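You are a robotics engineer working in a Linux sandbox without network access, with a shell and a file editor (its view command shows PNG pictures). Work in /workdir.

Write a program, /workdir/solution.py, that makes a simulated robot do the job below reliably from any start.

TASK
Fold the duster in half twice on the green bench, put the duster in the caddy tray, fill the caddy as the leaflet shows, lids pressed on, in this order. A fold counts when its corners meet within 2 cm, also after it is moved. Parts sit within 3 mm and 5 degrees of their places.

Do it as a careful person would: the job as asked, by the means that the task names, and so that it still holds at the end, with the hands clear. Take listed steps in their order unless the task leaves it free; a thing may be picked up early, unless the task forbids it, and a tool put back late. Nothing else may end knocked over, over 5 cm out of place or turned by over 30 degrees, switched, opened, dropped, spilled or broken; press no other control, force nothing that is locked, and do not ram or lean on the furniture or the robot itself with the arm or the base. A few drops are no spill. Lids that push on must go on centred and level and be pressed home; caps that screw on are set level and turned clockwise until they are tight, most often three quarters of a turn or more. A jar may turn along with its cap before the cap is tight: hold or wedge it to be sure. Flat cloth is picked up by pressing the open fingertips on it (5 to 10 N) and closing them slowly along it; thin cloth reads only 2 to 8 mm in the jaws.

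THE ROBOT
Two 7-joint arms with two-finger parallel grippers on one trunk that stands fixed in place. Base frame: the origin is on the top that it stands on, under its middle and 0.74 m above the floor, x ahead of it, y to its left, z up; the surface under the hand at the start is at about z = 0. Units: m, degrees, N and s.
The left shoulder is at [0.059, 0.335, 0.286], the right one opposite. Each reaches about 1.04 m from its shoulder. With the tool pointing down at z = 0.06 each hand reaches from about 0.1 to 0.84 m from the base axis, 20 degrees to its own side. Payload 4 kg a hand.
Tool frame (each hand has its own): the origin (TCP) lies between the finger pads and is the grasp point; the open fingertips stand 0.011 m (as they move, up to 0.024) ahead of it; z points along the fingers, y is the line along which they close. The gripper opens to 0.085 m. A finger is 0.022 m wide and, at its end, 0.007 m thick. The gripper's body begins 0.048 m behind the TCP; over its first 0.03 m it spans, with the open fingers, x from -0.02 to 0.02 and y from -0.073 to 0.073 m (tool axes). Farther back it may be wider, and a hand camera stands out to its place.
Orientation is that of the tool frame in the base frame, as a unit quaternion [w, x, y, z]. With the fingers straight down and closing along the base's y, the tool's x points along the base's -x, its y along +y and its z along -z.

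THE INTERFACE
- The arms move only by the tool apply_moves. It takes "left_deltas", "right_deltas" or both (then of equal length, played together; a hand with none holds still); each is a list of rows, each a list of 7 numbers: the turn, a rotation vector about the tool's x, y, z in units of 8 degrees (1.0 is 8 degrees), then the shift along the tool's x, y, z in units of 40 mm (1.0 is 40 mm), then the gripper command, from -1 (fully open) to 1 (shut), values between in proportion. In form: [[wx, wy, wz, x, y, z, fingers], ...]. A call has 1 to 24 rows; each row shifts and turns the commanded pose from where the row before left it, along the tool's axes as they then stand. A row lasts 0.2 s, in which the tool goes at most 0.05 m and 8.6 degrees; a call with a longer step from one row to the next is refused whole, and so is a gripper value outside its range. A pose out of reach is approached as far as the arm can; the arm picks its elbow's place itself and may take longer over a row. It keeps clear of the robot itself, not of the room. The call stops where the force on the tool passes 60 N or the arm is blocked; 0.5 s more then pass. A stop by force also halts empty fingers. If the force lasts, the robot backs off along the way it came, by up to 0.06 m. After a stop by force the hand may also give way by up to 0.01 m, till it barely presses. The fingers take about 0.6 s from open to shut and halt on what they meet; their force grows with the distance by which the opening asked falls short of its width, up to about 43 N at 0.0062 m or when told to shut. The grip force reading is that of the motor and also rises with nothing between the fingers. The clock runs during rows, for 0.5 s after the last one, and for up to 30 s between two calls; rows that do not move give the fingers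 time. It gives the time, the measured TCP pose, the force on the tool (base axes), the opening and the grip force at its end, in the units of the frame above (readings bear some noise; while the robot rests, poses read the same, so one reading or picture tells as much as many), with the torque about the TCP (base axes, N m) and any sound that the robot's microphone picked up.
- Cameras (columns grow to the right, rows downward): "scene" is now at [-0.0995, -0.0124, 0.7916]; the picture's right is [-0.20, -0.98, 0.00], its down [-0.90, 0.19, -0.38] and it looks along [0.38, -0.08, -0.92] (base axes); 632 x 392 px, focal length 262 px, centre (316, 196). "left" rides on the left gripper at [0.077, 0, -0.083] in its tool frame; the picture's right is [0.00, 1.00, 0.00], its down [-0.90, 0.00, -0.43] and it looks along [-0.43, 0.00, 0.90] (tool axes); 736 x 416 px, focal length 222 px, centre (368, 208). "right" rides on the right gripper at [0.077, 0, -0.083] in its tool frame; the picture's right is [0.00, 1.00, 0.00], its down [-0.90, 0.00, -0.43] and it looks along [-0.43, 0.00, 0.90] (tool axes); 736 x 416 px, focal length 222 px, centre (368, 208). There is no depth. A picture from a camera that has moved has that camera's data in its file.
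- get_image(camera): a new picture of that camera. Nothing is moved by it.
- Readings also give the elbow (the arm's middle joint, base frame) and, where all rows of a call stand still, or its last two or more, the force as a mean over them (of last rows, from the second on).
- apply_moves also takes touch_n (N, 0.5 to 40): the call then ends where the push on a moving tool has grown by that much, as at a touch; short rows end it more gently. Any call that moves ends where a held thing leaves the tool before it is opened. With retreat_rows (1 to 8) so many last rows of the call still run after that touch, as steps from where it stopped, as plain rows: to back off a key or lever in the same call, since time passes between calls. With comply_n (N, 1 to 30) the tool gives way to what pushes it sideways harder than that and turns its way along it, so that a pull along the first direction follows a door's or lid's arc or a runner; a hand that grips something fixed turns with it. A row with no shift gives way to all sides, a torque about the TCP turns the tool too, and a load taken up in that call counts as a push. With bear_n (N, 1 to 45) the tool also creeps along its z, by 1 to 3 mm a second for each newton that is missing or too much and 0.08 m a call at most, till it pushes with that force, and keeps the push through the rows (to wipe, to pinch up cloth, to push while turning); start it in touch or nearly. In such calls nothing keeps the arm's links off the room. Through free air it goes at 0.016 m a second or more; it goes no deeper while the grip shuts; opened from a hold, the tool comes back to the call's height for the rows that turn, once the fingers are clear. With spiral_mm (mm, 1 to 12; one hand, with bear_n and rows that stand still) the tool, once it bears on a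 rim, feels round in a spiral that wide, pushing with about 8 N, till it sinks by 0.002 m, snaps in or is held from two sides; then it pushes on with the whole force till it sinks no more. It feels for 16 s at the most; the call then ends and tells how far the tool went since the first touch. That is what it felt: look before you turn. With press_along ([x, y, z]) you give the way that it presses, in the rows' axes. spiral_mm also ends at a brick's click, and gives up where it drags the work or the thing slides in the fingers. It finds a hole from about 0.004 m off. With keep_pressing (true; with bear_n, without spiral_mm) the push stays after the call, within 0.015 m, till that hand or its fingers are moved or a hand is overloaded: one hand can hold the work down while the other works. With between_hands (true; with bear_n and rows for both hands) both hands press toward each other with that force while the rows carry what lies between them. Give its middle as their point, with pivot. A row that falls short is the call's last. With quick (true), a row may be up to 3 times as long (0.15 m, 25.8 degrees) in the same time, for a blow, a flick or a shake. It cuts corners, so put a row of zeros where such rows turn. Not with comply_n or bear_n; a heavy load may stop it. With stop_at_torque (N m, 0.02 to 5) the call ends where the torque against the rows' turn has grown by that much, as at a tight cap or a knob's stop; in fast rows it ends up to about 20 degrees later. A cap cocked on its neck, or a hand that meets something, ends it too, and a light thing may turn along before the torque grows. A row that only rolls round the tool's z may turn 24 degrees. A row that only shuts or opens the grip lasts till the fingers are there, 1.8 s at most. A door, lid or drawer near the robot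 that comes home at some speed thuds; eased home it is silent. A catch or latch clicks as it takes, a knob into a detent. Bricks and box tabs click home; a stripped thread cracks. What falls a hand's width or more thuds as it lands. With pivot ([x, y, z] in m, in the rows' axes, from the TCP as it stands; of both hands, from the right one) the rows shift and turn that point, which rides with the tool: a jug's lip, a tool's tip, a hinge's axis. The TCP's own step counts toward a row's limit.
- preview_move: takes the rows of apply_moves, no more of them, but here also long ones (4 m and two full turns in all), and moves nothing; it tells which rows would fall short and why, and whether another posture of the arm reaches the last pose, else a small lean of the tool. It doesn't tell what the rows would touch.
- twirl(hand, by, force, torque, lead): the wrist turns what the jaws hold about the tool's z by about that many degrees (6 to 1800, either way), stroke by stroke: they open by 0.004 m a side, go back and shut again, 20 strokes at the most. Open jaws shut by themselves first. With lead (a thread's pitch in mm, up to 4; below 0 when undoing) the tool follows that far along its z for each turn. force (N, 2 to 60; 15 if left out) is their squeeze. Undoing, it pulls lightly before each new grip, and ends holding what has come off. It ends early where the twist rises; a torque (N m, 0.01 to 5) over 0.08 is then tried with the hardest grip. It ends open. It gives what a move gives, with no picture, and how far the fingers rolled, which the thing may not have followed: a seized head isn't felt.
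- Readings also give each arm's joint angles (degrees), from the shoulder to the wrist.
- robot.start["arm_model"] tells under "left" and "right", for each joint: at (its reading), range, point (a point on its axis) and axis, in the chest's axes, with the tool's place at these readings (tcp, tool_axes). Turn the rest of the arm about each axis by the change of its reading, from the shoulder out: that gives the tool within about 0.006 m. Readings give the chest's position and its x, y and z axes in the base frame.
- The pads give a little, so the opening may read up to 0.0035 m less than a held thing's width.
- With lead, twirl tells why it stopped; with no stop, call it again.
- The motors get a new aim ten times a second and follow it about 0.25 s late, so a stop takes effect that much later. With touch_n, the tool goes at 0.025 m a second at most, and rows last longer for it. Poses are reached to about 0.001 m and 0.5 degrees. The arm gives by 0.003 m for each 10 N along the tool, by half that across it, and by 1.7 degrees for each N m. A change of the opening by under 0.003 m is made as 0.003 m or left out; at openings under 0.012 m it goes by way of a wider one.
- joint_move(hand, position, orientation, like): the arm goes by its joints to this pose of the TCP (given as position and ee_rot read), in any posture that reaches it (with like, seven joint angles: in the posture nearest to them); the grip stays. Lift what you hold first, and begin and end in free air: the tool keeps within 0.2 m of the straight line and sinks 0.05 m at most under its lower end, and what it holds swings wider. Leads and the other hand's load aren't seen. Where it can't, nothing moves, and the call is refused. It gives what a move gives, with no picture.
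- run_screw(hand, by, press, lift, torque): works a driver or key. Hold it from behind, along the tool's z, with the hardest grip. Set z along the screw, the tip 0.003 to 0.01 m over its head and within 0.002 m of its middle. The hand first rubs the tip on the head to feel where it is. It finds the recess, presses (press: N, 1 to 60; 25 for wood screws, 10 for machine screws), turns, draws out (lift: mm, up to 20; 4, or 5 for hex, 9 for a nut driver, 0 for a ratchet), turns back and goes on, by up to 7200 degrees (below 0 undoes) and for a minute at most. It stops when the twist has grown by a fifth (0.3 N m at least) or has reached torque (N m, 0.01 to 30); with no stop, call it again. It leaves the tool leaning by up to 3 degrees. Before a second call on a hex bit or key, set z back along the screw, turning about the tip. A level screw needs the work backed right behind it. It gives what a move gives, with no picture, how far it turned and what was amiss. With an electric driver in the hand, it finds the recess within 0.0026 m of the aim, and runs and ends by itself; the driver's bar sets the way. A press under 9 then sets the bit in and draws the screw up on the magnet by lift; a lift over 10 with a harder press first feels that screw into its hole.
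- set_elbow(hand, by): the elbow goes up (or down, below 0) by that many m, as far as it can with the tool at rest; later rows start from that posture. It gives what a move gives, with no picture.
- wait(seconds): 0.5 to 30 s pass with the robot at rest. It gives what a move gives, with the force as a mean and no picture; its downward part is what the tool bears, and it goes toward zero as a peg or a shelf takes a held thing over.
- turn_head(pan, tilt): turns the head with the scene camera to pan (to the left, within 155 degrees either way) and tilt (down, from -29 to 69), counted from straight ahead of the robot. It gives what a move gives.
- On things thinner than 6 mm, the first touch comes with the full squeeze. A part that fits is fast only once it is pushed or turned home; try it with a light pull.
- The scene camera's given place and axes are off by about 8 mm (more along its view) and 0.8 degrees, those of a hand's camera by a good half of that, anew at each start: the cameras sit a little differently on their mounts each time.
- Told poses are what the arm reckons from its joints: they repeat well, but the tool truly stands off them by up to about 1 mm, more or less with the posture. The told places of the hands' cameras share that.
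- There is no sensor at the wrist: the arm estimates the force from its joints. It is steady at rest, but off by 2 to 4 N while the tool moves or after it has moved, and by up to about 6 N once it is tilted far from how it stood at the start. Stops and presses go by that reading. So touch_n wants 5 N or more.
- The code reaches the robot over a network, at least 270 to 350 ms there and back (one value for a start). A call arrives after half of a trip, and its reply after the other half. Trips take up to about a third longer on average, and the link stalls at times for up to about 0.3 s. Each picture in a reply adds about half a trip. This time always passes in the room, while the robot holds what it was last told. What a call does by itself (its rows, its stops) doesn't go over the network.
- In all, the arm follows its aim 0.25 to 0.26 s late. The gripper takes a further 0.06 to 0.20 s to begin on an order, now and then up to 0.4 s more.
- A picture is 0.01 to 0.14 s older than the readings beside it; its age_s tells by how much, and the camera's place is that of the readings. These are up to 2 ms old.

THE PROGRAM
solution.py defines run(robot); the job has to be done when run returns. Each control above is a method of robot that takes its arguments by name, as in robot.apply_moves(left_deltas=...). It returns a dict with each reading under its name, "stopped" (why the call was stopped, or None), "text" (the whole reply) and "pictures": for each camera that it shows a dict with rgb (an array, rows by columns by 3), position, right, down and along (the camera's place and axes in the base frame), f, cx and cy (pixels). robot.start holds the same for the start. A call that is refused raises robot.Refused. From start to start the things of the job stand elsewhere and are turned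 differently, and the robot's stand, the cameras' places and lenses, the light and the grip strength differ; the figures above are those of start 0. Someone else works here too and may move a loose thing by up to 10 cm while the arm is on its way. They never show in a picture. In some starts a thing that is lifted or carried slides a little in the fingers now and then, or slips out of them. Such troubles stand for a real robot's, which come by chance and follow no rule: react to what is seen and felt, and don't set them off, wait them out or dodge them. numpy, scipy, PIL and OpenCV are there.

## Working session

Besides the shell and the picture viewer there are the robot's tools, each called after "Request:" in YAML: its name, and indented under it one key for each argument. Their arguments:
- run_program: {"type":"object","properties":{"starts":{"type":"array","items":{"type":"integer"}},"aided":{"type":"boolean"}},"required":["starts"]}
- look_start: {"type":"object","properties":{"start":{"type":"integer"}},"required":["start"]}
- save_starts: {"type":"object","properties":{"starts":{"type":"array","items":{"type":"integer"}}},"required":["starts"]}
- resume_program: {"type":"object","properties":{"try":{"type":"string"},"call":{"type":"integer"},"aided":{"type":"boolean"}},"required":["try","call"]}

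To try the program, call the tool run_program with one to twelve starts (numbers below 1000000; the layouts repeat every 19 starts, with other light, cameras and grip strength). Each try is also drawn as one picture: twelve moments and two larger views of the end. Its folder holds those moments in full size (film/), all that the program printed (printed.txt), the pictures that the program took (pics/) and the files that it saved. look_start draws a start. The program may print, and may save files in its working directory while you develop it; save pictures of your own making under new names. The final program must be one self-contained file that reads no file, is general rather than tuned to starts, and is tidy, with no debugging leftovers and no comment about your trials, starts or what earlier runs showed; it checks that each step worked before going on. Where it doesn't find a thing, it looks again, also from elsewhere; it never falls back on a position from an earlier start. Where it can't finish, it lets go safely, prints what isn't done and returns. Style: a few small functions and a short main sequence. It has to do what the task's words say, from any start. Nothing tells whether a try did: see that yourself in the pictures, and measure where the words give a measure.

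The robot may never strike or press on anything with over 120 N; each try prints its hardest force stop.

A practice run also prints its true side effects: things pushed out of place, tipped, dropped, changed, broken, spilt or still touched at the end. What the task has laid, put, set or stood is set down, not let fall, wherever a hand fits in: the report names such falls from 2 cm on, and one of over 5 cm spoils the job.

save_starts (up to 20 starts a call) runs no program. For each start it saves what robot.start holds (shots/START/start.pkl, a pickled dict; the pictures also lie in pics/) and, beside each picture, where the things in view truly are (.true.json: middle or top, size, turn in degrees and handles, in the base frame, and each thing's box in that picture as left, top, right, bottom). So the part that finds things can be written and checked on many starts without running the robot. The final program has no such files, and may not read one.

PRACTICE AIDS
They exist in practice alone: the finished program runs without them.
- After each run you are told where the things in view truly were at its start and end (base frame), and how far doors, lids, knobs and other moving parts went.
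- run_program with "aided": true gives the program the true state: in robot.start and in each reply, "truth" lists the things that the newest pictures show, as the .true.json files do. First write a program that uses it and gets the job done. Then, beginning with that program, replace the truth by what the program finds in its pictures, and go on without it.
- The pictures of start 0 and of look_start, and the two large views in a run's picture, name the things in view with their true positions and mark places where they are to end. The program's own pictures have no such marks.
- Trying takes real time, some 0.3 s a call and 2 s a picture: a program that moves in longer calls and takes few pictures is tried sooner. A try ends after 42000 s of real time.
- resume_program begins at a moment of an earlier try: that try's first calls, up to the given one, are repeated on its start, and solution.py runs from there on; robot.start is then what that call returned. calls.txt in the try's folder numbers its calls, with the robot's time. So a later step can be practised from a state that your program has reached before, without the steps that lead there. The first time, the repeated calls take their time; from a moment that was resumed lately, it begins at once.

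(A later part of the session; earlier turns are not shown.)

```bash
cd /workdir && cat src/55_parts.py src/60_plan.py src/70_fill.py src/90_main.py
```

```text
# ---------------------------------------------------------------- the parts, and finding them

ALL_ROUND = range(0, 360, 15)


@dataclass(eq=False)
class Part:
    """A part with its frame in the middle of its foot, z up when it stands as in the leaflet."""
    name: str
    shape: Shape
    colour: str                 # the colour that gives it away
    home: np.ndarray            # its place on the caddy
    holds: list                 # where the fingers may take it: height, width and turns about its axis
    lying: float = 90           # its tilt when it lies on its side
    frame: np.ndarray = None    # where it was last seen

    @property
    def height(self):
        return self.shape.solids[0].heights[-1]

    @property
    def size(self):
        return np.ptp(self.shape.hull, axis=0).max()

    @property
    def round(self):
        return not self.shape.solids[0].core.any()

    def middle(self, frame):
        return apply(frame, Z * self.height / 2)

    def seated(self, caddy):
        """Whether it was last seen in its place."""
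        return (self.frame is not None and angle_between(self.frame[:3, 2], Z) < 7
                and norm(self.middle(self.frame) - self.middle(caddy @ self.home)) < 0.0045)


def tin(colour, y):
    profile = [(0, 0, METAL), (25, 0, METAL), (25, 27, METAL), (23.4, 27, colour), (0, 27)]
    return Part(colour + " tin", Shape(Solid(profile)), colour, pose((0.003, y, 0.018)), [(0.021, 0.05, ALL_ROUND)])


def lid(colour, y):
    profile = [(0, 0, colour), (27.5, 0, colour), (27.5, 7.9, colour), (27.2, 8.5, colour), (21.1, 9.4, GOLD), (19.4, 9.5, colour), (0, 9.8)]
    return Part(colour + " lid", Shape(Solid(profile)), colour, pose((0.003, y, 0.037)),
                [(0.006, 0.055, ALL_ROUND), (0.0075, 0.055, ALL_ROUND)])


def bottle(name, colour, y):
    profile = [(0, 0, colour), (15, 0, colour), (15, 18, colour + " or cream"), (15, 43, colour), (15, 56, colour),
               (8.5, 65, "black"), (9, 65.5, "black"), (9, 82, "black"), (0, 82)]
    return Part(name + " bottle", Shape(Solid(profile)), colour, pose((0.070, y, 0.018)), [(0.044, 0.03, ALL_ROUND)])


def leaflet_parts():
    """The parts in the order of the leaflet's steps, with the places that it shows."""
    knob = [(0, 0, "black"), (15, 0, "black"), (15, 9.5, "red"), (15, 14, "red"), (8, 19, "red"), (8, 27, "red"),
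            (11.4, 37, "red"), (10.5, 42, "red"), (7, 46, "red"), (0, 46)]
    brush = [(0, 0, "black"), (3.5, 0, "black"), (3, 17, "brown"), (5, 17.1, "brown"), (5, 29.3, "brown"),
             (4, 30.5, "brown"), (0, 30.5)]
    return [tin("black", -0.142), tin("brown", -0.064), lid("black", -0.142), lid("brown", -0.064),
            bottle("oil", "amber", -0.055), bottle("cleaner", "blue", -0.103), bottle("cream", "cream", -0.151),
            Part("brush", Shape(Solid(brush, core=(34.2, 8.5))), "brown", pose((-0.066, -0.078, 0.018), turn(Z, 90)),
                 [(0.023, 0.028, (0, 180)), (0.023, 0.08, (90, 270))], 87),
            Part("knob", Shape(Solid(knob)), "red", pose((-0.066, -0.152, 0.018)),
                 [(0.036, 0.0228, ALL_ROUND), (0.009, 0.03, ALL_ROUND)], 97)]


def ground(rig, points):
    """Height of what a loose thing would rest on below these points."""
    heights = np.zeros(points.shape[:-1])
    for solids, frame in (([BOARD], rig.room.board), (BODY, rig.room.caddy)):
        local = apply(inv(frame), points)
        for solid in solids:
            over = (np.abs(local[..., :2] - solid.at[:2]) < solid.core).all(axis=-1)
            heights[over] = min(solid.heights[-1], 0.028)
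    return heights


def rested(rig, part, middles, turns):
    """Poses with these turns that touch the ground below these middles."""
    frames = np.tile(np.eye(4), (len(middles), 1, 1))
    frames[:, :3, :3] = turns.as_matrix()
    frames[:, :3, 3] = middles - frames[:, :3, 2] * part.height / 2
    points = apply(frames, part.shape.hull[::3])
    frames[:, 2, 3] += (ground(rig, points) - points[..., 2]).max(axis=1)
    return frames


def settled(rig, part, frame):
    """The pose in which the part truly rests, if this one is close to it; else None."""
    tilt = angle_between(frame[:3, 2], Z)
    rest = min((0, part.lying, 180), key=lambda rest: abs(rest - tilt))
    exact = about(part.middle(frame), pose((0, 0, 0), turn(np.cross(Z, frame[:3, 2]) + 1e-9, rest - tilt))) @ frame
    drop = apply(exact, part.shape.hull)[:, 2].min() - ground(rig, part.middle(frame)[None])[0]
    return shifted(exact, -drop * Z) if abs(rest - tilt) < 7 and abs(drop) < 0.005 else None


def guesses(rig, part, pictures, spot):
    """The two ways to rest near a spot that suit the pictures' colours best."""
    rng, count, best = np.random.default_rng(0), 400, []
    for tilts in ((0, 0, 20), (90, 90, 90, 75, 105, 180)):
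        angles = np.c_[rng.uniform(0, 360, count), rng.choice(tilts, count), rng.choice([0, 180] if tilts[0] else range(0, 360, 30), count)]
        frames = rested(rig, part, spot + rng.normal(0, 0.011, (count, 3)), Rotation.from_euler("ZXZ", angles, degrees=True))
        for shift, twist in ((0.005, 0.2), (0.003, 0.13), (0.002, 0.08), (0.001, 0.04), (0, 0)):
            top = frames[np.argsort(-likeness(part.shape, frames, pictures))[:10 if shift > 0.002 else 3]]
            frames = top.repeat(90 // len(top), axis=0)
            frames = np.r_[top, rested(rig, part, frames[:, :3, 3] + frames[:, :3, 2] * part.height / 2 + rng.normal(0, shift, (90, 3)),
                                       Rotation.from_rotvec(rng.normal(0, twist, (90, 3))) * Rotation.from_matrix(frames[:, :3, :3]))]
        best.append(top[0])
    return best


def refine(part, frame, pictures, spreads=(0.005,) * 3 + (0.2,) * 3, reaches=(5, 4, 3, 3, 2, 2)):
    """Fit a pose to the edges in the pictures. Also gives how well edges and colours then agree, 1 at best."""
    def moved(values):
        return about(part.middle(frame), nudge(values)) @ frame

    values, borne = fit_edges([(part.shape, p) for p in pictures], lambda v: [moved(v)] * len(pictures), spreads, reaches)
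    colours = (likeness(part.shape, moved(values)[None], pictures)[0] + 1) / 2
    odds = 0.7 if moved(values)[2, 2] < -0.5 else 1    # a bare underside has few edges to get wrong
    return moved(values), odds * colours * borne[:, 0].sum() / (borne[:, 1].sum() + 10)


def spots_of(rig, colour, pictures):
    """Places over the bench that look this colour from all sides."""
    grid = np.stack(np.meshgrid(np.arange(0.06, 0.76, 0.007), np.arange(-0.57, 0.62, 0.007) + rig.room.board[1, 3], (0.015, 0.025, 0.04)), -1)
    grid = grid.reshape(-1, 3)
    grid = grid[rig.room.distance(grid) > 0.002]
    cells = [p.cells(p.project(grid)) for p in pictures]
    seen = np.array([p.free[c] for p, c in zip(pictures, cells)])
    votes = (seen * [cv2.blur(p.chance(colour), (5, 5))[c] for p, c in zip(pictures, cells)]).sum(axis=0) / (seen.sum(axis=0) + 0.7)
    spots = []
    while len(spots) < 9 and votes.max() > 0.22:
        near = (norm((grid - grid[votes.argmax()])[:, :2]) < 0.025) & (votes > 0.7 * votes.max())
        spots.append(grid[near].mean(axis=0))
        votes[norm((grid - spots[-1])[:, :2]) < 0.035] = 0
    return spots


def find_parts(rig, parts, pictures):
    """Set the frames of the parts that the pictures show, and forget those of the rest. The first may be at home."""
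    spots = {colour: spots_of(rig, colour, pictures) for colour in {part.colour for part in parts}}
    found = [(parts[0], *refine(parts[0], rig.room.caddy @ parts[0].home, pictures, (0.002,) * 3 + (0.05,) * 3))]
    home = found[0][1]
    for part in parts:
        part.frame = None
        frames = np.array([frame for spot in spots[part.colour] for frame in guesses(rig, part, pictures, spot)]).reshape(-1, 4, 4)
        found += [(part, *refine(part, frame, pictures)) for frame in frames[likeness(part.shape, frames, pictures) > -0.25]]
    for part, frame, quality in sorted(found, key=lambda f: -f[2]):
        taken = [other.middle(other.frame) for other in rig.parts if other.frame is not None and frame is not home]
        if part.frame is None and quality > 0.25 and all(norm(part.middle(frame) - middle) > 0.027 for middle in taken):
            part.frame = frame
    return found


# ---------------------------------------------------------------- planning how to move a part

HAND = "right"
REACHES_IN = (0.011, 0), (0.007, 0), (0.004, 0), (0.002, 0.005)    # how far the pads go past a hold, and aside of it


@dataclass
class Move:
    """How a part is to be held, as the tool's pose in its frame, and where it is to go."""
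    part: Part
    grip: np.ndarray
    width: float
    goal: np.ndarray = None
    homeward: bool = False

    @property
    def opening(self):
        return min(self.width + 0.016, FULL_OPEN)

    def backed(self, tool, share=1.0):
        """The pose from which the hand closes in on this one, just clear of the part."""
        return shifted(tool, -share * (0.03 + self.part.height / 2) * unit(tool[..., :3, 2] - Z))


def fitness(rig, move, tools):
    """Cost of gripping or letting go at these tool poses; infinite where the arm has no room or reach."""
    cost = (angle_between(tools[:, :3, 2], -Z) / 35) ** 2 + 6 * np.abs(tools[:, 2, 1])
    cost[tools[:, 2, 2] > -0.4] = np.inf
    for back, jaws in ((0, move.width), (0, move.opening), (0.4, move.opening), (1, move.opening)):
        live = np.nonzero(np.isfinite(cost))[0]
        joints = rig.arms[HAND].elbow_up(move.backed(tools[live], back))
        centres, radii = arm_balls(joints, move.backed(tools[live], back), hand_balls(jaws))
        span, room = norm(joints[:, 2] - joints[:, 0]), rig.gaps(centres, radii, [move.part])
        aside = rig.gaps(centres + 0.012 * Z, radii, [move.part])
        fine = (span > 0.256) & (span < 0.7) & (room > 0.0008) & (rig.own_gaps(centres, radii) > 0.012)
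        cost[live] += np.where(fine, np.exp(-np.abs(aside) / 0.005) + np.exp(-np.abs(room) / 0.001) + 0.3 * np.exp((0.256 - span) / 0.015), np.inf)
    return cost


def picks_of(rig, part):
    """Ways to take a part where it lies: cost, move and the grip's turn about the part's axis, the cheapest first."""
    picks = []
    for rank, (height, width, spins) in enumerate(part.holds):
        for pitch, (depth, aside) in itertools.product((0, 15, 22, *range(30, 140, 15)), REACHES_IN):
            for lean in {pitch, -pitch}:
                axes = downward(0, lean)
                grip = pose(Z * height - axes @ (np.sign(lean) * aside, 0, fingertip(width) - depth), axes)
                grips = np.array([spun(spin) @ grip for spin in spins])
                if (part.frame @ grips)[:, 2, 2].min() < -0.4:
                    costs = 2 * rank + 0.008 / depth + fitness(rig, Move(part, grip, width), part.frame @ grips)
                    picks += [(costs[i], Move(part, grips[i], width), spins[i]) for i in np.argsort(costs)[:4] if costs[i] < np.inf]
    return sorted(picks, key=lambda pick: pick[0])


def free_spots(rig, part):
    """Level places, clear of other things and handy for the arm, nearest to the part first."""
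    spots = apply(rig.room.board, [(x, y, 0) for x in np.arange(-0.2, 0.2, 0.02) for y in np.arange(-0.5, 0.5, 0.02)])
    spots[:, 2] = ground(rig, spots)
    around = spots[:, None] + [(part.size / 2 + 0.012) * heading(a) for a in range(0, 360, 30)]
    reach = norm((spots - rig.arms[HAND].points[1])[:, :2])
    fine = (ground(rig, around) == spots[:, 2:]).all(axis=1) & (spots[:, 2] < 0.02) & (reach > 0.29) & (reach < 0.62)
    fine &= rig.room.distance(spots + 0.12 * Z) > 0.075
    for other in rig.parts:
        if other is not part and other.frame is not None:
            fine &= norm((spots - other.middle(other.frame))[:, :2]) > (part.size + other.size) / 2 + 0.015
    spots, chosen = spots[fine], []
    for spot in spots[np.argsort(norm(spots - part.frame[:3, 3]))]:
        if len(chosen) < 7 and all(norm(spot - other) > 0.09 for other in chosen):
            chosen.append(spot)
    return chosen


def goals_of(rig, part, spin, tilt, spot):
    """Poses for a part gripped with this turn: at home, or else resting on a spot, tipped about the line of the jaws."""
    if spot is None:
        return np.array([rig.room.caddy @ part.home @ spun(yaw) for yaw in range(0, 360, 30 if part.round else 180)])
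    turns = Rotation.from_euler("ZYZ", [(yaw, t, -spin) for yaw in range(0, 360, 30) for t in {tilt, -tilt}], degrees=True)
    return rested(rig, part, np.tile(spot, (len(turns), 1)), turns)


def moves_to(rig, part, picks, tilt, spot):
    """Moves to such goals that have room at both ends, the cheapest first."""
    moves = []
    for cost, move, spin in picks:
        if len(moves) > (200 if tilt else 60) or angle_between(move.grip[:3, 2], -Z) > 66 + tilt:
            continue
        goals, pick = goals_of(rig, part, spin, tilt, spot), part.frame @ move.grip
        turning = turned_by(inv(pick) @ goals @ move.grip) + turned_by(inv(rig.tool(HAND)) @ pick) / 2
        costs = cost + turning / 120 + fitness(rig, move, goals @ move.grip)
        moves += [(costs[i], replace(move, goal=goals[i], homeward=spot is None))
                  for i in np.argsort(costs)[:12 if tilt else 2] if costs[i] < np.inf]
    return [move for _, move in sorted(moves, key=lambda m: m[0])]


def carry_path(rig, move, pick):
    """Tool poses from the pick to just over the goal: round the shoulder, and as low as the hand and its load allow."""
    start, end = shifted(pick, 0.015 * Z), shifted(move.goal @ move.grip, (0.025 if move.homeward else 0.015) * Z)
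    shoulder = level(rig.arms[HAND].points[1])
    radii = [level(frame[:3, 3]) - shoulder for frame in (start, end)]
    midway = pose(shoulder + unit(sum(radii)) * norm(radii).mean() + Z * (start[2, 3] + end[2, 3]) / 2,
                  Slerp((0, 1), Rotation.from_matrix([start[:3, :3], end[:3, :3]]))(0.5).as_matrix())
    load = apply(inv(move.grip), move.part.shape.hull[::3])
    balls = np.vstack([hand_balls(move.width), np.c_[load, np.zeros(len(load))]])
    for top in np.arange(0.03, 0.25, 0.015):
        path = [raised(frame, top) for frame in (start, midway, end)]
        rows = spaced([np.array(path)], 0.05, 25, ease=False)[0]
        if rig.gaps(apply(rows, balls[:, :3]), balls[:, 3], [move.part]).min() > 0.011:
            break
    return [*path, end]


def playable(rig, move):
    """The tool's poses from closing in to backing off, if the arm can play them all; else None."""
    pick, place = move.part.frame @ move.grip, move.goal @ move.grip
    path = [move.backed(pick), pick, *carry_path(rig, move, pick), place, move.backed(place)]
    rig.opening[HAND] = move.opening
    return path if len(rig.traces(HAND, rough_rows(path)[0], [move.part])[0]) else None


def options(rig, part, stops, budget):
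    """First moves, with their paths, of the routes that take a part home with so many stops to stand it up or turn it."""
    if part.round and abs(part.frame[2, 2]) < 0.999:
        part.frame = part.frame @ spun(bearing(part.frame[2, :2]))
    frame, picks = part.frame, picks_of(rig, part)
    tilts = [70 if part.height < 0.02 else part.lying] * (stops > 1) + [0]
    for tilt, spot in itertools.product(tilts, free_spots(rig, part)) if stops else [(0, None)] * bool(frame[2, 2] > 0.9999):
        dead_ends = []
        fresh = (move for move in moves_to(rig, part, picks, tilt, spot) if not any(alike(part, move.goal, goal) for goal in dead_ends))
        for move, _ in zip(itertools.islice(fresh, 12 if stops else 30), budget):
            if path := playable(rig, move):
                part.frame = move.goal
                leads_home = not stops or next(options(rig, part, stops - 1, budget), None)
                part.frame = frame
                if leads_home:
                    yield move, path
                else:
                    dead_ends.append(move.goal)


def alike(part, a, b):
    return angle_between(a[:3, 2], b[:3, 2]) < 40 and (part.round or abs(a[:3, 0] @ b[:3, 0]) > 0.75)


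def plan_move(rig, part):
    """The first move on the shortest route home, and the way to its start."""
    for stops in range(4):
        for move, path in itertools.islice(options(rig, part, stops, iter(range(150))), 6):
            rig.opening[HAND] = move.opening
            if way := rig.way(HAND, path, [part]):
                return move, way
    raise Trouble(f"no way to take the {part.name}")
# ---------------------------------------------------------------- filling the caddy

# Places to look from: x and y from the caddy's middle, height, yaw and lean.
SURVEY = {"right": [(0, -0.08, 0.17, 0, -10), (-0.11, -0.25, 0.2, 0, -12), (-0.05, -0.34, 0.18, -90, -15),
                    (-0.10, 0.02, 0.17, -90, -15), (-0.08, -0.10, 0.18, -180, 0)],
          "left": [(-0.07, 0.15, 0.17, 180, -15), (-0.05, 0.08, 0.17, 270, -15)]}
CLOSE = (10, 7, 5, 3, 3, 2, 2)


def view(rig, hand, place):
    rig.travel(hand, pose(rig.room.board[:3, 3] + place[:3], downward(*place[3:])))
    return look(rig, hand)


def survey(rig, parts, pictures=None):
    """Find these parts anew."""
    rig.jaws({HAND: FULL_OPEN})
    pictures = pictures or [view(rig, HAND, place) for place in SURVEY[HAND]]
    track_caddy(rig, pictures, 0.005, (12, 9, 6, 4, 3, 2, 2))
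    find_parts(rig, parts, pictures)
    for part in parts:
        if part.frame is not None and not part.seated(rig.room.caddy) and (rest := settled(rig, part, part.frame)) is not None:
            part.frame = rest
    log('  survey', rig.robot.n, [p.name for p in parts if p.frame is None])


def look_at(rig, part, spreads):
    """Fit a part's pose again to a close picture."""
    frame, quality = refine(part, part.frame, [look(rig, HAND)], spreads, CLOSE)
    note(rig, 'look', part, frame, quality, part.frame)
    if quality < 0.2:
        raise Trouble(f"the {part.name} is not where it should be")
    part.frame = frame


def take(rig, move):
    """From just above the part, look closely, close in and grip it."""
    part = move.part
    flat = settled(rig, part, part.frame) is not None
    look_at(rig, part, (0.004, 0.004, 1e-5, 1e-5, 1e-5, 0.1) if flat else (0.002, 0.002, 0.0005, 0.02, 0.02, 0.03))
    pick = part.frame @ move.grip
    rig.glide({HAND: [move.backed(pick, 0.8)]}, 0.08)
    if rig.glide({HAND: [pick]}, 0.025, touch_n=7) and norm(rig.tool(HAND)[:3, 3] - pick[:3, 3]) > 0.003:
        raise Trouble(f"the fingers met something beside the {part.name}")
    rig.jaws({HAND: move.width - 0.008}, 6)
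    log('  gripped', round(rig.width(HAND) - move.width, 4), rig.state['right_gripper_force'])
    if abs(rig.width(HAND) - move.width + 0.001) > 0.004:
        raise Trouble(f"the {part.name} is not in the fingers")
    grip = inv(part.frame) @ rig.tool(HAND)
    move.grip = shifted(grip, -grip[:3, 1] * (grip[:3, 1] @ grip[:3, 3]))


def check_grip(rig, move):
    """See how the part sits in the fingers, for it may have slid, and where the caddy is."""
    part, picture = move.part, look(rig, HAND)
    held = inv(move.grip)

    def moved(values):
        return about(part.middle(held), nudge(values)) @ held

    values, borne = fit_edges([(part.shape, picture)], lambda v: [rig.tool(HAND) @ moved(v)],
                              (0.003, 0.0003, 0.003, 0.003, 0.08, 0.003), CLOSE)
    log('  inhand', rig.robot.n, (values[:3] * 1000).round(1), np.degrees(values[4]).round(1), borne.round())
    note(rig, 'held', part, rig.tool(HAND) @ moved(values), 0, rig.tool(HAND) @ held)
    move.grip, part.frame = inv(moved(values)), rig.tool(HAND) @ moved(values)
    if move.homeward:
        before = rig.room.caddy
        if not track_caddy(rig, [picture]):
            raise Trouble("the caddy is not where it was")
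        move.goal = rig.room.caddy @ inv(before) @ move.goal


def put(rig, move):
    """Lower the part onto its goal, feeling for the pocket if it lands on the rim, and let go."""
    place = move.goal @ move.grip
    rig.settle(HAND, shifted(place, 0.016 * Z), 0.0003)
    touched = rig.glide({HAND: [shifted(place, -0.005 * Z)]}, 0.012, touch_n=6)
    log('  touched', touched, ((rig.tool(HAND) - place)[:3, 3] * 1000).round(1), rig.force(HAND))
    if move.homeward and rig.tool(HAND)[2, 3] - place[2, 3] > 0.005:
        rig.play({HAND: [[0] * 6 + [rig.command(HAND)]] * 4}, bear_n=10, spiral_mm=4, press_along=(-rig.tool(HAND)[2, :3]).tolist())
        log('  SPIRAL', ((rig.tool(HAND) - place)[:3, 3] * 1000).round(1), rig.force(HAND))
    rig.jaws({HAND: move.opening}, 4)
    rig.glide({HAND: [move.backed(rig.tool(HAND))]}, 0.08)
    move.part.frame = move.goal


def press_lid(rig, part):
    """Push a lid with the shut fingertips on its middle, harder and harder until it snaps on."""
    top = pose(apply(part.frame, Z * part.height) + Z * fingertip(0), downward(bearing(-rig.tool(HAND)[:3, 0])))
    rig.jaws({HAND: 0})
    rig.travel(HAND, shifted(top, 0.02 * Z), top, ignore=rig.parts)
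    rig.glide({HAND: [shifted(top, -0.004 * Z)]}, 0.012, touch_n=6)
    for force in (20, 30, 38, 45):
        rig.play({HAND: [[0] * 6 + [1]] * 8}, bear_n=force)
        log('  lid press', force, ((rig.tool(HAND) - top)[:3, 3] * 1000).round(1), rig.force(HAND))
        if "snap" in rig.heard:
            break
    rig.glide({HAND: [shifted(top, 0.03 * Z)]}, 0.05)
    if "snap" not in rig.heard:
        raise Trouble(f"the {part.name} has not snapped on")


def move_part(rig, part):
    """Make one move with a part: into its place, or into a better pose for that."""
    move, way = plan_move(rig, part)
    log(part.name, 'call', rig.robot.n, 't', rig.robot.t, 'home', move.homeward, 'tilt', round(angle_between(part.frame[:3, 2], Z)), 'pitch', [round(angle_between((f @ move.grip)[:3, 2], -Z)) for f in (part.frame, move.goal)], 'swings', len(way[1]))
    rig.jaws({HAND: move.opening})
    rig.go(HAND, way)
    take(rig, move)
    try:
        rig.glide({HAND: carry_path(rig, move, rig.tool(HAND))}, 0.12)
        check_grip(rig, move)
    except Trouble:
        if rig.width(HAND) > move.width - 0.005:
            rig.glide({HAND: [shifted(rig.tool(HAND), -0.15 * Z)]}, 0.025, touch_n=6)
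        raise
    put(rig, move)
    look_at(rig, part, (0.002, 0.002, 0.002, 0.05, 0.05, 0.05))
    if not move.homeward:
        part.frame = settled(rig, part, part.frame)
    elif part.seated(rig.room.caddy):
        part.frame = move.goal
    else:
        raise Trouble(f"the {part.name} does not sit in its place")


def let_go(rig, hand):
    """Open the fingers a little and lift the hand clear."""
    with suppress(Trouble):
        rig.jaws({hand: min(rig.width(hand) + 0.016, FULL_OPEN)}, 3)
    with suppress(Trouble):
        rig.glide({hand: [raised(rig.tool(hand), min(rig.tool(hand)[2, 3] + 0.07, 0.16))]}, 0.08)


def fit_part(rig, part):
    """Get a part into its place, and a lid pressed on."""
    rig.heard.clear()
    for _ in range(12):
        try:
            if part.frame is None:
                survey(rig, rig.parts[rig.parts.index(part):])
            elif not part.seated(rig.room.caddy):
                move_part(rig, part)
            else:
                return press_lid(rig, part) if part.name.endswith("lid") else None
        except Trouble as trouble:
            log('TROUBLE', trouble)
            print(f"{part.name}: {trouble}; trying again")
            part.frame = None
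            let_go(rig, HAND)
    raise Trouble(f"the {part.name} is not in its place")


# ---------------------------------------------------------------- the job

def spot_caddy(rig):
    """Roughly where the caddy is, by the head's camera."""
    for pan in (None, -20, 20, -55, 55):
        if pan:
            rig.state = rig.robot.turn_head(pan=pan, tilt=66)
        with suppress(Trouble):
            return search_station([look(rig, "scene")], (0.42, -0.1, 0), 0.3, 0.012)
    raise Trouble("the caddy is not in view")


def take_bearings(rig, hand, doubt):
    """Look at the caddy from several sides, to learn where it is and how the hand's camera sits. Gives the pictures."""
    for lower in (0, 0.015, -0.02):
        pictures, tools = zip(*[(view(rig, hand, np.subtract(place, (0, 0, lower, 0, 0))), rig.tool(hand)) for place in SURVEY[hand]])
        with suppress(Trouble):
            if doubt > 0.01:
                rig.room.caddy = search_station(pictures, rig.room.caddy[:3, 3], 0.04, 0.004)
            calibrate(rig, hand, pictures, tools, doubt)
            return pictures
    raise Trouble(f"the caddy is not clearly seen by the {hand} hand")


def look_round(rig):
    """Find the caddy, the leaflet and the parts. Gives where the duster is."""
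    caddy = spot_caddy(rig)
    rig.room, rig.parts = Room(caddy, caddy), leaflet_parts()
    duster = spot_duster(rig)
    clear_of_shelf = (caddy[0, 3] + 0.02, 1, 1)
    rig.glide({h: [pose(np.minimum(level(rig.tool(h)[:3, 3], 0.24), clear_of_shelf), downward())] for h in HANDS})
    rig.travel("left", pose(beside(rig, 0.4, 0.5) + 0.2 * Z, downward(0, -15)))
    pictures = take_bearings(rig, "right", 0.02)
    find_leaflet(rig.room, pictures)
    survey(rig, rig.parts, pictures)
    stand_back(rig, -0.3)
    take_bearings(rig, "left", 0.0005)
    rig.travel("left", pose(level(duster, 0.25) - 0.06 * Y, downward(200, -15)))
    return duster


def fill_caddy(rig):
    """Put every part in its place, in the leaflet's order."""
    stand_aside(rig)
    survey(rig, rig.parts)
    for part in rig.parts:
        fit_part(rig, part)
    let_go(rig, HAND)
    xnote(rig)


def run(robot):
    robot = Spy(robot)  #dev
    rig, left_to_do = Rig(robot), "fold the duster and put it in the tray, fill the caddy"
    try:
        do_duster(rig, look_round(rig))
        left_to_do = "fill the caddy"
        fill_caddy(rig)
        print("The duster lies folded in the tray and the caddy is filled.")
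    except Trouble as trouble:
        log('END', trouble)
        put_down(rig)
        print(f"Not done: {left_to_do} ({trouble}).")
    except Exception: import traceback; log('CRASH', traceback.format_exc())  #dev
```

```bash
cd /workdir && cat dev/notes.py dev/exp18.py dev/exp16.py dev/build.sh dev/tidy.py; ls dev; free -m
```

```text
STARTS={0: [0.4246, 0.1769, 0.2967], 1: [0.4418, 0.1262, 0.2593], 2: [0.4563, 0.056, 0.2677], 3: [0.4394, 0.1358, 0.2863], 4: [0.4511, 0.089, 0.2742], 5: [0.4522, 0.0832, 0.3067], 6: [0.3758, 0.0249, 0.2672], 7: [0.4154, 0.1979, 0.2984], 8: [0.3738, 0.0318, 0.3255], 9: [0.4453, 0.1134, 0.2506], 10: [0.5443, 0.2646, 0.2614], 11: [0.4461, 0.1124, 0.2299], 12: [0.5435, 0.009, 0.3041], 13: [0.4335, 0.1531, 0.2801], 14: [0.5361, 0.0898, 0.2304], 15: [0.3685, 0.0771, 0.3325], 16: [0.4225, 0.181, 0.3017], 17: [0.4461, 0.1124, 0.2301], 18: [0.5351, 0.0937, 0.2929]}
def which(rig): return min(STARTS,key=lambda s:norm(np.subtract(STARTS[s],rig.robot.start['left_position'])))
def mm(a): return str(np.round(np.array(a)*1000).astype(int).tolist()).replace(', ',',')
def tc(rig):
    t=true_things(rig,'duster') if rig.robot.truth else None
    return (np.array(t[0]['own_corners']),t[0]) if t else (None,None)
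def cnote(rig,tag,hands,cam='left'):
    if not rig.robot.truth: return
    rig.robot.get_image(camera=cam); C,t=tc(rig)
    if C is None: return
    log('   ',tag,rig.robot.n,[rig.width(h) for h in hands],mm(C-tips_of(rig,list(hands))[0]*[1,1,0]))
def vnote(rig,view):
    C,t=tc(rig); s=''; layers=view.layers
    if C is not None:
        D=norm(C[:,None]-C); s=f"open {t['lies_open']} "
        if layers==2: s+='GAP '+mm([np.sort(D[i])[1] for i in (1,3)])+' z'+mm(C[:,2])
        elif layers==4 or D.max()<.08: s+='GAP '+mm(D.max())+' '+mm(C-C[2]*[1,1,0])
        elif t['lies_open']>.8: s+='off '+mm([norm((C-q)[:,:2]).min() for q in view.quad])+' z'+mm(C[:,2])+' '+''.join('h' if c.hemmed else '-' for c in view.corners)
        else: s+=' '.join(f"{np.argmin(norm(C-c.point))}{'h' if c.hemmed else '-'}{norm(C-c.point).min()*1000:.0f}" for c in view.corners)
    log('VIEW',rig.robot.n,'t',round(rig.robot.t),'L',layers,mm(view.middle[:2]-[0,rig.room.board[1,3]]),*([mm(view.size),'bl',mm(view.blunt),'w',mm(view.waviness),'hem',mm(view.hem_depth())] if view.waviness<.03 else []),s)
def truth_of(rig,part,m):
    T=rig.robot.truth or []; T=T['things'] if isinstance(T,dict) else T
    T=[t for t in T if t['name'].split()[-1]==part.name.split()[-1] and t['name'].split()[0] in('small','polish','shine') and ('bottle' not in part.name or part.name in t['name'])]
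    return min(T,key=lambda t:norm(m-t['centre'])) if T else None
def note(rig,tag,part,frame,q,ref):
    m=part.middle(frame); T=truth_of(rig,part,m)
    log(' ',tag,rig.robot.n,'q',round(q,2),'d',((m-part.middle(ref))*1000).round(1),'ang',round(angle_between(frame[:3,2],ref[:3,2]),1),*(['true-est',((T['centre']-m)*1000).round(1),'tilt',T['tilt']] if T else []))
def xnote(rig):
    if not rig.robot.truth: return log('DONE',round(rig.robot.t))
    rig.robot.get_image(camera='scene'); T=rig.robot.truth; c=np.array([t for t in T if t['name']=='care caddy'][0]['centre']); out=[]
    for p in rig.parts:
        g=level(c)+p.middle(p.home); t=truth_of(rig,p,g); out.append(f"{norm(g-t['centre'])*1000:.0f}/{t['tilt']}" if t else '?')
    C,t=tc(rig); log('DONE',round(rig.robot.t),*out,*(['gap',mm(norm(C[:,None]-C).max()),mm(np.subtract(t['centre'],c))] if t else []))
EX={'n':0}
_advance,_loosen=advance,loosen
def advance(rig,view,stuck,fussy):
    EX['n']+=1
    if EX['n']>11: raise SystemExit
    C,t=tc(rig)
    if not view.layers and view.middle_line is not None and max(norm((view.outline-c)[:,:2]).min() for c in C)<.007:
        with suppress(NoRoom): return fold_once(rig,view)
    return _advance(rig,view,stuck,fussy)
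def loosen(rig,view,stuck):
    if EX['n']<=7:
        with suppress(NoRoom): return draw_out(rig,view)
    return _loosen(rig,view,stuck)
def fold_once(rig, view):
    phi=(8,14,0)[which(rig)%3]; log('ACT F%d'%phi)
    ends, end = view.middle_line, np.minimum(beside(rig, 0.425, 0.4), (1, 0.243, 0))
    grips, up, down, off = halving(rig, ends + np.outer([-0.02, 0.02], unit(ends[0] - ends[1])), end, 45)
    grips={h:about(apply(f,Z*fingertip(0)),pose((0,0,0),turn(Z,phi)))@f for h,f in grips.items()}
    pinch(rig, view, grips, up + down + off)
    lay(rig, up, down, off)
    return end + 0.06 * heading(120)
def fill_caddy(rig): pass
_run=run
def run(robot):
    with suppress(SystemExit): _run(robot)
EX={'n':0}
_advance=advance
def advance(*a,**k):
    EX['n']+=1
    if EX['n']>13: raise SystemExit
    return _advance(*a,**k)
def fill_caddy(rig): pass
_run=run
def run(robot):
    with suppress(SystemExit): _run(robot)
#!/bin/bash
cd /workdir; cat $(ls src/*.py | grep -v 99_) dev/devlib.py "$@" > solution.py; python3 -m py_compile solution.py
python3 dev/dups.py; python3 -m pyflakes solution.py 2>/dev/null | grep -i undefined; true
import glob,re
out=[]
for f in sorted(glob.glob('/workdir/src/*.py')):
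    for l in open(f).read().splitlines():
        if re.match(r'\s*(log|note|cnote|vnote|xnote)\(',l) or l.endswith('#dev'): continue
        out.append(l)
s='\n'.join(out)+'\n'
s=re.sub(r'\n{4,}','\n\n\n',s); s=re.sub(r'\n+(# -{20,})',r'\n\n\n\1',s)
open('/tmp/tidy.py','w').write(s); compile(s,'solution.py','exec'); open('/workdir/solution.py','w').write(s); print(len(s.split('\n')),'lines')
base0.py
build.sh
cached.py
cl.sh
cloth_notes.py
crops.py
devlib.py
dry.sh
dumps
dups.py
ed.py
exp1.py
exp10.py
exp11.py
exp12.py
exp13.py
exp14.py
exp15.py
exp16.py
exp17.py
exp18.py
exp2.py
exp3.py
exp4.py
exp5.py
exp6.py
exp7.py
exp8.py
exp9.py
exp_base.py
f2.sh
frames
g.py
kin0.py
lg.sh
m.py
mont.py
notes.py
off.py
old_60_v1.py
old_80_v10.py
old_80_v2.py
old_80_v8.py
old_80_v9.py
old_85_flip.py
old_85_sled.py
old_85_v10.py
old_85_v2.py
old_85_v5.py
old_85_v6.py
old_85_v7.py
old_85_v8.py
old_85_v9.py
queue.txt
rec.py
replay.py
seq.py
t_193.py
t_any.py
t_at.py
t_cache.py
t_cal.py
t_close.py
t_col.py
t_cz.py
t_drag.py
t_dry.py
t_ear.py
t_exp10.py
t_exp2.py
t_exp3.py
t_exp5.py
t_f1.py
t_f2.py
t_f3.py
t_f4.py
t_f5.py
t_f6.py
t_f7.py
t_film.py
t_flat.py
t_frames.py
t_grip.py
t_held.py
t_hem2.py
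t_hemc.py
t_lay.py
t_lay2.py
t_layout.py
t_lean.py
t_light.py
t_next.py
t_pairs.py
t_par.py
t_parts.py
t_pinch.py
t_plan.py
t_pleat.py
t_press.py
t_rel.py
t_rims.py
t_runs.py
t_shape.py
t_startup.py
t_tips.py
t_top.py
t_track.py
t_up.py
t_views.py
t_why2.py
t_why3.py
t_zoom.py
tidy.py
truth_tab.py
views.py
why.py
               total        used        free      shared  buff/cache   available
Mem:            3984         351        3074          13         797        3632
Swap:              0           0           0
```

```bash
cd /workdir && cat dev/devlib.py dev/t_dry.py dev/dry.sh dev/t_next.py dev/t_cache.py dev/cached.py dev/seq.py dev/views.py dev/t_runs.py
```

```text
import pickle, time, sys
_T0=time.time()
_LOG=open('log.txt','w') if __name__!='__main__' else sys.stdout
def log(*a):
    print(f'[{time.time()-_T0:5.0f}]',*[np.round(x,4).tolist() if isinstance(x,(np.ndarray,np.floating,float)) else x for x in a],file=_LOG,flush=True)
class Spy:
    def __init__(s,robot):
        s._r=robot; s.start=robot.start; s.Refused=robot.Refused; s.n=0; s.truth=robot.start.get('truth'); s.f=open('calls.pkl','wb'); s.t=0
        pickle.dump(('start',{},{k:v for k,v in robot.start.items() if k!='pictures'}),s.f)
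    def __getattr__(s,n):
        def f(**kw):
            s.n+=1
            r=getattr(s._r,n)(**kw)
            s.t=r.get('time_s',s.t)
            if 'truth' in r and r['pictures']: s.truth=r['truth']
            d={k:v for k,v in r.items() if k!='pictures'}; d['cams']={c:{k:v for k,v in p.items() if k!='rgb'} for c,p in r['pictures'].items()}
            pickle.dump((n,kw,d),s.f); s.f.flush()
            if r.get('stopped') and 'as much' not in r['stopped']: log('  call',s.n,r['stopped'])
            for k,v in r.items():
                if 'sound' in k or 'heard' in k or 'out of reach' in k: log('  call',s.n,k,v)
            return r
        return f
def true_things(rig,name):
    T=rig.robot.truth; T=T['things'] if isinstance(T,dict) else T
    return [t for t in T if t['name']==name]
def true_duster(rig,cam='scene',tag=''):
    rig.robot.get_image(camera=cam); t=true_things(rig,'duster')
    if t:
        C=np.array(t[0]['own_corners']); log(tag,'call',rig.robot.n,'t',rig.robot.t,'duster',t[0]['own_corners'],t[0]['lies_open'],t[0]['top_z']); return C
def info(rig,h,tag=''):
    L=rig.state; log(tag,h,'call',rig.robot.n,'t',L['time_s'],'p',L[h+'_position'],'F',L[h+'_wrist_force'],'w',L[h+'_grip_width'],'g',L[h+'_gripper_force'],'J',L[h+'_joint angles'])
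import os,sys,time; sys.path.insert(0,'/workdir/dev')
from off import *; from truth_tab import truth
import cv2
for s in map(int,sys.argv[1:]):
    ns=load_src('/workdir/dev/notes.py','/workdir/dev/why.py',*os.environ.get('EXTRA','').split()); globals().update({k:v for k,v in ns.items() if k[:2]!='__'})
    f=Fake(ns,s); f.truth=None; T=truth(s); c=level([t for t in T if t['name']=='care caddy'][0]['centre']); L=[t for t in T if t['name']=='caddy leaflet'][0]['centre'][1]-c[1]
    rig=Rig(f); f.rig=rig; rig.folded=False; rig.room=Room(pose(c),pose(c),(L-.225,L+.225)); cy=c[1]
    W=lambda h:max(rig.state[h+'_grip_width'],.004); rig.width=W
    def rect(x,y,a,b,ang=5): return np.array([x,cy+y,.002])+np.array([[a,b,0],[-a,b,0],[-a,-b,0],[a,-b,0]])/2@turn(Z,ang).T
    d=[t for t in T if t['name']=='duster'][0]['centre']; S={'poly':rect(d[0],d[1]-cy,.09,.16,20)}
    def look(rig,h):
        tool=rig.tool(h); cam=tool@pose(CAMERA,np.transpose([[0,1,0],unit([-.9,0,-.43]),unit([-.43,0,.9])]))
        p=Picture(np.zeros((416,736,3),np.float32)+np.float32([.5,.58,.5]),cam,222,np.array([367.5,207.5]),np.pad(np.ones((412,732),np.uint8),2)); Q=S['poly']; m=Q.mean(0)
        for ins,col in ((0,(1.15,.92,.25)),(.002,(.85,.27,.2)),(.007,(1.15,.92,.25))):
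            R=Q+unit(m-Q)*ins+(ins>.005)*S.get('closed',0*X)*.008; R=np.concatenate([np.linspace(a,b,30) for a,b in zip(R,np.roll(R,1,0))]); R=R[(R-cam[:3,3])@cam[:3,2]>.02]
            cv2.fillPoly(p.rgb,[(p.project(R)*8).astype(np.int32)],col,8,3)
        for piece in hand_hulls(W(h)): cv2.fillConvexPoly(p.free,cv2.convexHull(p.project(apply(tool,piece)).clip(-9000,9000).astype(np.int32)),0)
        return p
    ns['look']=look
    rig.glide({h:[pose(level(rig.tool(h)[:3,3],.24),downward())] for h in HANDS}); rig.travel('left',pose(c+[-.02,.5,.2],downward(0,-15)))
    stand_back(rig,-.3); [view(rig,'left',p) for p in SURVEY['left']]; m=np.array([.39,cy+.5,0]); rig.travel('left',pose(m+[0,-.06,.25],downward(200,-15)))
    out=[]; ns['log']=lambda *a:out.append(a[-1] if len(a)>1 else a[0][4:]) if a[0][:3]=='ACT' else print('WHY',out[-2:],*[np.round(x,3) if isinstance(x,(float,np.ndarray)) else x for x in a]) if os.environ.get('WHY') and ('dies at row' in a or 'swing' in a[0] or 'IK' in str(a)) else None
    def case(name,poly,closed=0*X,stuck=False,flat=True,reset=False):
        if os.environ.get('ONLY') and name not in os.environ['ONLY'].split(): return
        if 'EX' in ns: ns['EX']['n']=0
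        S.update(poly=poly,closed=closed); t=f.t; out.append('| '+name)
        try:
            V=overview(rig,poly.mean(0))
            if reset: V.__dict__['layers']=None
            if not flat: V.__dict__['middle_line']=None
            advance(rig,V,2*stuck if stuck else int(reset),True)
        except Trouble as e: out.append('!'+str(e))
        out.append(f'{f.t-t:.0f}s')
    L2=rect(.383,min(.4,.243-cy)+.042,.288,.144,45); L4=rect((c[0]+.39)/2-.06,.315,.144,.144,88)
    case('hang',rect(d[0],d[1]-cy,.12,.16,20),stuck=True)
    case('near',rect(.5,.43,.24,.18,8)); case('far',rect(.43,.455,.288,.288),flat=False,closed=-X)
    case('f1far',rect(.535,.46,.288,.288)); case('f1',rect(.43,.445,.288,.288))
    case('r2',L2,heading(-45),reset=True); case('f2',L2,heading(-45))
    case('r4',L4,1.4*heading(-47),reset=True); case('h4',L4,1.4*heading(-47),reset=True,stuck=True); case('stow',L4,1.4*heading(-47))
    case('tray',rect(c[0],.079,.144,.144,0)+.02*Z,reset=True); case('kite',rect(.42,.42,.16,.16,45),1.4*X,reset=True)
    print(s,c[:2].round(2),*out)
#!/bin/bash
cd /workdir; (python3 dev/t_dry.py ${1:-0 1 3 4 5 2} > /tmp/a.txt 2>&1 & python3 dev/t_dry.py ${2:-6 7 8 9 10 11} > /tmp/b.txt 2>&1; wait; cat /tmp/a.txt /tmp/b.txt | grep -vE "HERE|frame [0-9]|TRY" | cut -c1-700)
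# t_next.py RUN... : what the policy would do at each recorded view
from cached import *
last=None
for key,V,C,o in cached(*sys.argv[1:]):
    s=key.split(':')[1]
    if s!=last: print(); print(s,end=' '); last=s
    h=sum(c.hemmed for c in V.corners)
    if V.layers: a=f'L{V.layers}'
    elif V.middle_line is not None and h>=4: a='F'
    else:
        p=edge_pairs(V,True); a='d'
        if p:
            l,r=p[0]; line=l.point-r.point; w=np.cross(line,l.sides_by(-line)[1])[2]
            a=('S' if l.hemmed and r.hemmed else 's')+f'{norm(line)*100:.0f}'+('+' if w>0 else '-')+f'@{bearing(line):.0f}'
        if V.middle_line is not None: a='f'+a
    print(key.split(':')[2]+':'+a,end=' ')
# t_cache.py RUN... : caches top views of recorded runs in v/cache_RUN.pkl
import sys,pickle; sys.path.insert(0,'/workdir/dev')
from views import *
for run in sys.argv[1:]:
    out={}
    for key,P,d in views(run):
        if not d: continue
        try: V=TopView(P,centre(P,d))
        except Trouble: continue
        D=dict(V.__dict__)
        for k in('flat_hem','any_hem','light'): D[k]=D[k].astype(np.float16)
        out[key]=(D,np.array(d['own_corners']),d['lies_open'])
    pickle.dump(out,open(f'/workdir/v/cache_{run}.pkl','wb')); print(run,len(out))
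import sys,pickle; sys.path.insert(0,'/workdir/dev')
from views import *
def cached(*runs):
    for run in runs:
        for key,(D,C,o) in pickle.load(open(f'/workdir/v/cache_{run}.pkl','rb')).items():
            V=TopView.__new__(TopView); V.__dict__.update({k:(v.astype(np.float32) if getattr(v,'dtype',0)==np.float16 else v) for k,v in D.items()})
            yield run+':'+key.replace('/',':'),V,C,o
# seq.py RUN [starts] : one line per try with the course of the cloth work
import sys,re,glob
for run in sorted(glob.glob(f'runs/{sys.argv[1]}_start*'),key=lambda r:int(r.split('start')[1])):
    s=run.split('start')[1]
    if sys.argv[2:] and s not in sys.argv[2:]: continue
    out=[]
    for l in open(run+'/log.txt'):
        l=re.sub(r'^\[ *\d+\]','',l).strip()
        if m:=re.match(r'VIEW (\d+) t \d+ L (\w+)(.*)',l):
            o=re.search(r'open ([\d.]+)',l); g=re.search(r'GAP (\S+)',l)
            out.append(f"{m[1]}:"+(f"L{m[2]}" if m[2]!='None' else '')+(f"g{g[1]}" if g else o[1][1:] if o and o[1][0]=='0' else o[1] if o else '')+(h[1] if (h:=re.search(r'\] ([h-]+)$',l)) else ''))
        elif l.startswith('DONE'): out.append(l)
        elif l.startswith('drag'): out.append('d')
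        elif l.startswith('hung 0'): out.append('S')
        elif l.startswith('ACT'): out.append(l[4:])
        elif l.startswith(('TROUBLE','END','CRASH')): out.append('!'+('slip' if 'left the tool' in l else 'empty' if 'nothing' in l else ' '.join(l.split()[2:6])))
    out=[x for i,x in enumerate(out) if not i or x!=out[i-1]]
    print(s,' '.join(out)[:700])
# calibrated overviews of recorded runs, cached: for key,P,d in views('029','030')
import sys,re,os; sys.path.insert(0,'/workdir/dev')
from t_top import *
def pair(r,n):
    I=[i for i,x in enumerate(r.shots) if x['cam']=='left' and x['call']<=n][-2:]
    d=[t for t in r.shots[I[-1]]['truth'] or [] if t['name']=='duster']
    return [r.pic(i) for i in I],(d[0] if d else None)
def opened(run):
    r=Rec(ns,run); L=open(run+'/log.txt').read(); v=np.array(eval(re.search(r'calibrate left (\[.*?\])',L)[1]))/1000
    i=[i for i,x in enumerate(r.shots) if x['cam']=='left'][0]; p=r.pic(i)
    r.rig.mount['left']=pose(apply(r.rig.tool('left'),CAMERA)-p.camera[:3,3]),nudge(v[3:])
    return r,L
def centre(P,d): return d['centre'] if d else TopView(P,P[1].camera[:3,3]*[1,1,0]).middle
def views(*runs):
    for run in sorted(sum([glob.glob(f'/workdir/runs/{x}_start*') for x in runs],[])):
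        if "calibrate left" not in open(run+"/log.txt").read(): continue
        r,L=opened(run)
        for n in map(int,re.findall(r'VIEW (\d+)',L)):
            P,d=pair(r,n); yield f"{run.split('start')[1]}/{n}",P,d
if __name__=='__main__':   # views.py RUN cols scale S:calls
    out=[]
    for arg in sys.argv[4:]:
        s,cs=arg.split(':'); r,L=opened(f'runs/{sys.argv[1]}_start{s}')
        for n in map(int,cs.split(',')):
            P,d=pair(r,n); V=TopView(P,centre(P,d)); out.append(show(V,P[1:],d and d['own_corners'],text=f'{s}/{n}'))
    k=float(sys.argv[3]); cv2.imwrite('v/a.png',cv2.resize(grid(out,int(sys.argv[2])),None,fx=k,fy=k,interpolation=cv2.INTER_AREA))
from cached import *
for key,V,C,o in cached(*sys.argv[1:]):
    if o<.75: continue
    n,h=V.rim; h=ndimage.median_filter(h,7,mode='wrap'); k=np.argmax(h); lab,c=ndimage.label(~np.roll(h,-k)); L=sorted(np.bincount(lab)[1:].tolist())[::-1][:3]
    inside=[norm((V.outline-c)[:,:2]).min() for c in C]
    print(key,o,'runs',L,'in',(np.array(inside)*1000).round().astype(int),'z',(C[:,2]*1000).round().astype(int).max(),'bl',(V.blunt*1000).round().astype(int),'w',round(V.waviness*1000),'h',round(V.hem_depth()*1000),''.join('h' if c.hemmed else '-' for c in V.corners),'M'*(V.middle_line is not None))
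```

```bash
cd /workdir && python3 dev/seq.py 037 | cut -c1-400; python3 dev/seq.py 036 | cut -c1-300; du -sh runs; df -h . | tail -1
```

```text
285 32:.25 d 46:.59 d 61:.99hhhh F14 85:L2g[4,3] 118:L4g13 137:L4g9
286 34:.2 d 49:.48 d 64:.71 d 79:.8 d 94:.84h-hh d 109:.87hhh d 124:.86hhh d 139:.87hhh S-[24,24] 163:.88hhhh F0 190:L2g[4,7] 223:L4g19 244:L4g15
287 32:.25 d 47:.58 d 62:.97hhhh F0 86:L2g[6,7] 119:L4g13 138:L4g7
288 35:.23 d 50:.54 d 66:.81h-hh d 81:.96hhh d 96:.94hhh d 111:.97hhhh F14 142:L2g[4,18] regripl 192:L4g25 213:L4g22
289 30:.21 d 45:.55 d 60:.94hhh d 75:.97hhh d 90:.98hhh d 105:.99hhhh F8 129:L2g[2,3] 162:L4g16 181:L4g15
290 32:.25 d 52:.55 d 67:.95hh-h d 82:.93hh-h F0 107:L2g[42,7] regripl 156:g77 d 171:g77 d 186:g77 H[48] 202:.3 d 217:.31 d 233:.29 H[60] 249:.46
291 
292 33:.25 d 48:.53 d 63:.84hh-hh d 78:.99hhhh F8 102:L2g[5,5] 135:L4g12 154:L4g11
293 31:.25 d 46:.57 d 61:.98hhhh F8 85:L2g[7,5] 118:L4g14 137:L4g9
297 
301 32:.2 d 47:.4 d 63:.51 d 78:.78 d 93:.94hh- d 108:.94hhh- d 127:.95h-h- d 142:.96hhh- nh s20-[24,27] 168:.88hhh- F8 192:L2g[11,5] 225:L4g24 244:g32
303 33:.2 d 48:.41 d 63:.46 d 78:.51 d 93:.51 d 108:.5 d 123:.52 d 138:.52 s19-[39,23] 165:.82hhh- S+[23,23] 189:.79 F14 213:L2g[12,3] regripl 254:L4g19
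266 30:.25 d 45:.58 s14-[20,24] 70:.78 na s24+[52,68] 96:.82hhh- s22-[52,20] 123:.85hhh- na s22+[60,52] 155:.87hhh- 179:L2g[7,4] 212:L4g17 231:L4g15 !slip DONE 1263 1/0 1/0 1/0 1/0 1/0 0/0 1/0 1/0 1/0 gap 14 [0,90,-5]
268 32:.25 d 48:.58 S-[29,26] 74:.84hhhh 98:L2g[2,4] 131:L4g12 150:L4g10 !brown tin is not !way to take the !oil bottle is not
269 34:.23 d 48:.54 S-[24,56] 73:.86hhhh 104:L2g[19,3] 138:L4g16 159:L4g9 !slip DONE 917 2/0 1/0 1/0 0/0 0/0 1/0 1/0 7/8 0/0 gap 10 [2,87,-5]
272 31:.25 d 46:.55 S-[44,56] 72:.85-hhh S+[44,24] 96:.83-hhh s21-[24,72] 123:.84hhh d 138:.97hhh d 153:.96hhh 177:L2g[5,3] 210:L4g14 229:L4g12 !black tin is not !slip DONE 1079 3/0 1/0 3/0 1/0 2/0 1/0 1/0 1/0 2/0 gap 12 [-4,91,-4]
275 35:.22 d 50:.49 S-[40,24] 75:.88hhhh 105:L2g[5,4] 138:L4g23 158:L4g20 !brush is not in
276 32:.22 d 47:.54 S-[51,65] 72:.91hhhh 96:L2g[4,6] 129:L4g17 148:L4g16 !way to take the !oil bottle is not
278 35:.21 d 50:.45 s16-[41,41] 76:.81hh-- d 91:.92hhh- S+[23,29] 115:.86hhhh 139:L2g[10,7] regripl 180:L4g27 199:L4g26 !slip !way to take the !oil bottle is not
279 32:.21 d 46:.51 S-[71,61] !slip 69:.49 d 84:.96hh-h s22-[24,24] 111:.82hhhh 135:L2g[5,4] 168:L4g15 187:L4g13 DONE 934 1/0 1/0 1/0 1/0 1/0 1/0 1/0 1/0 1/0 gap 13 [1,85,-4]
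280 32:.25 d 47:.54 S-[24,33] 72:.86hhhh 96:L2g[4,5] 129:L4g16 148:L4g14 DONE 845 1/0 1/0 0/0 1/0 1/0 1/0 1/0 1/0 1/0 gap 14 [4,88,-4]
281 30:.23 d 45:.59 S-[28,36] 71:.82hhh S+[24,36] 95:.81hhh s22-[20,24] 121:.84hhh S+[24,44] 146:.8 s19-[24,24] 171:.9hhh- S+[32,36] 196:.82hhh 220:L2g[14,6] 253:L4g25 272:L4g16 !black lid is not !slip DONE 1218 1/0 1/0 1/0 1/0 1/0 1/0 0/0 1/0 1/0 gap 16 [7,89,-4]
282 30:.2 d 45:.24 d 60:.41 s9-[67,19] 88:.48 S+[26,26] 114:.81hhhh S-[26,26] 138:.82hhhh 164:L2g[7,7] 197:L4g16 216:g27 H[58] 232:.27 H[61] 248:.39 d 263:.68 s9+[70,26] 290:.6 s14-[32,19] 317:.79 s22+[19,77] 343:.9hh s21-[80,102] 369:.84hh d 384:.93hh s19+[19,67] 410:.85h- s20-[19,45] 437:.85hhh d 
284 32:.2 d 47:.39 s8-[53,59] 74:.46 d 89:.54 s8-[21,112] 117:.49 s11-[80,63] 144:.47 H[24] 160:.28 d 175:.34 d 190:.35 d 205:.38 H[63] 221:.39 d 236:.42 s8+[28,38] 263:.46 H[59] 279:.31 d 294:.4 d 309:.57 d 324:.58 s9+[59,24] 353:.54 !empty 368:.55 d 384:.75 d 399:.86hh s21-[28,56] 426:.8 s23+[63,2
3.4G	runs
/dev/vda        252G  8.8G   73G  11% /
```

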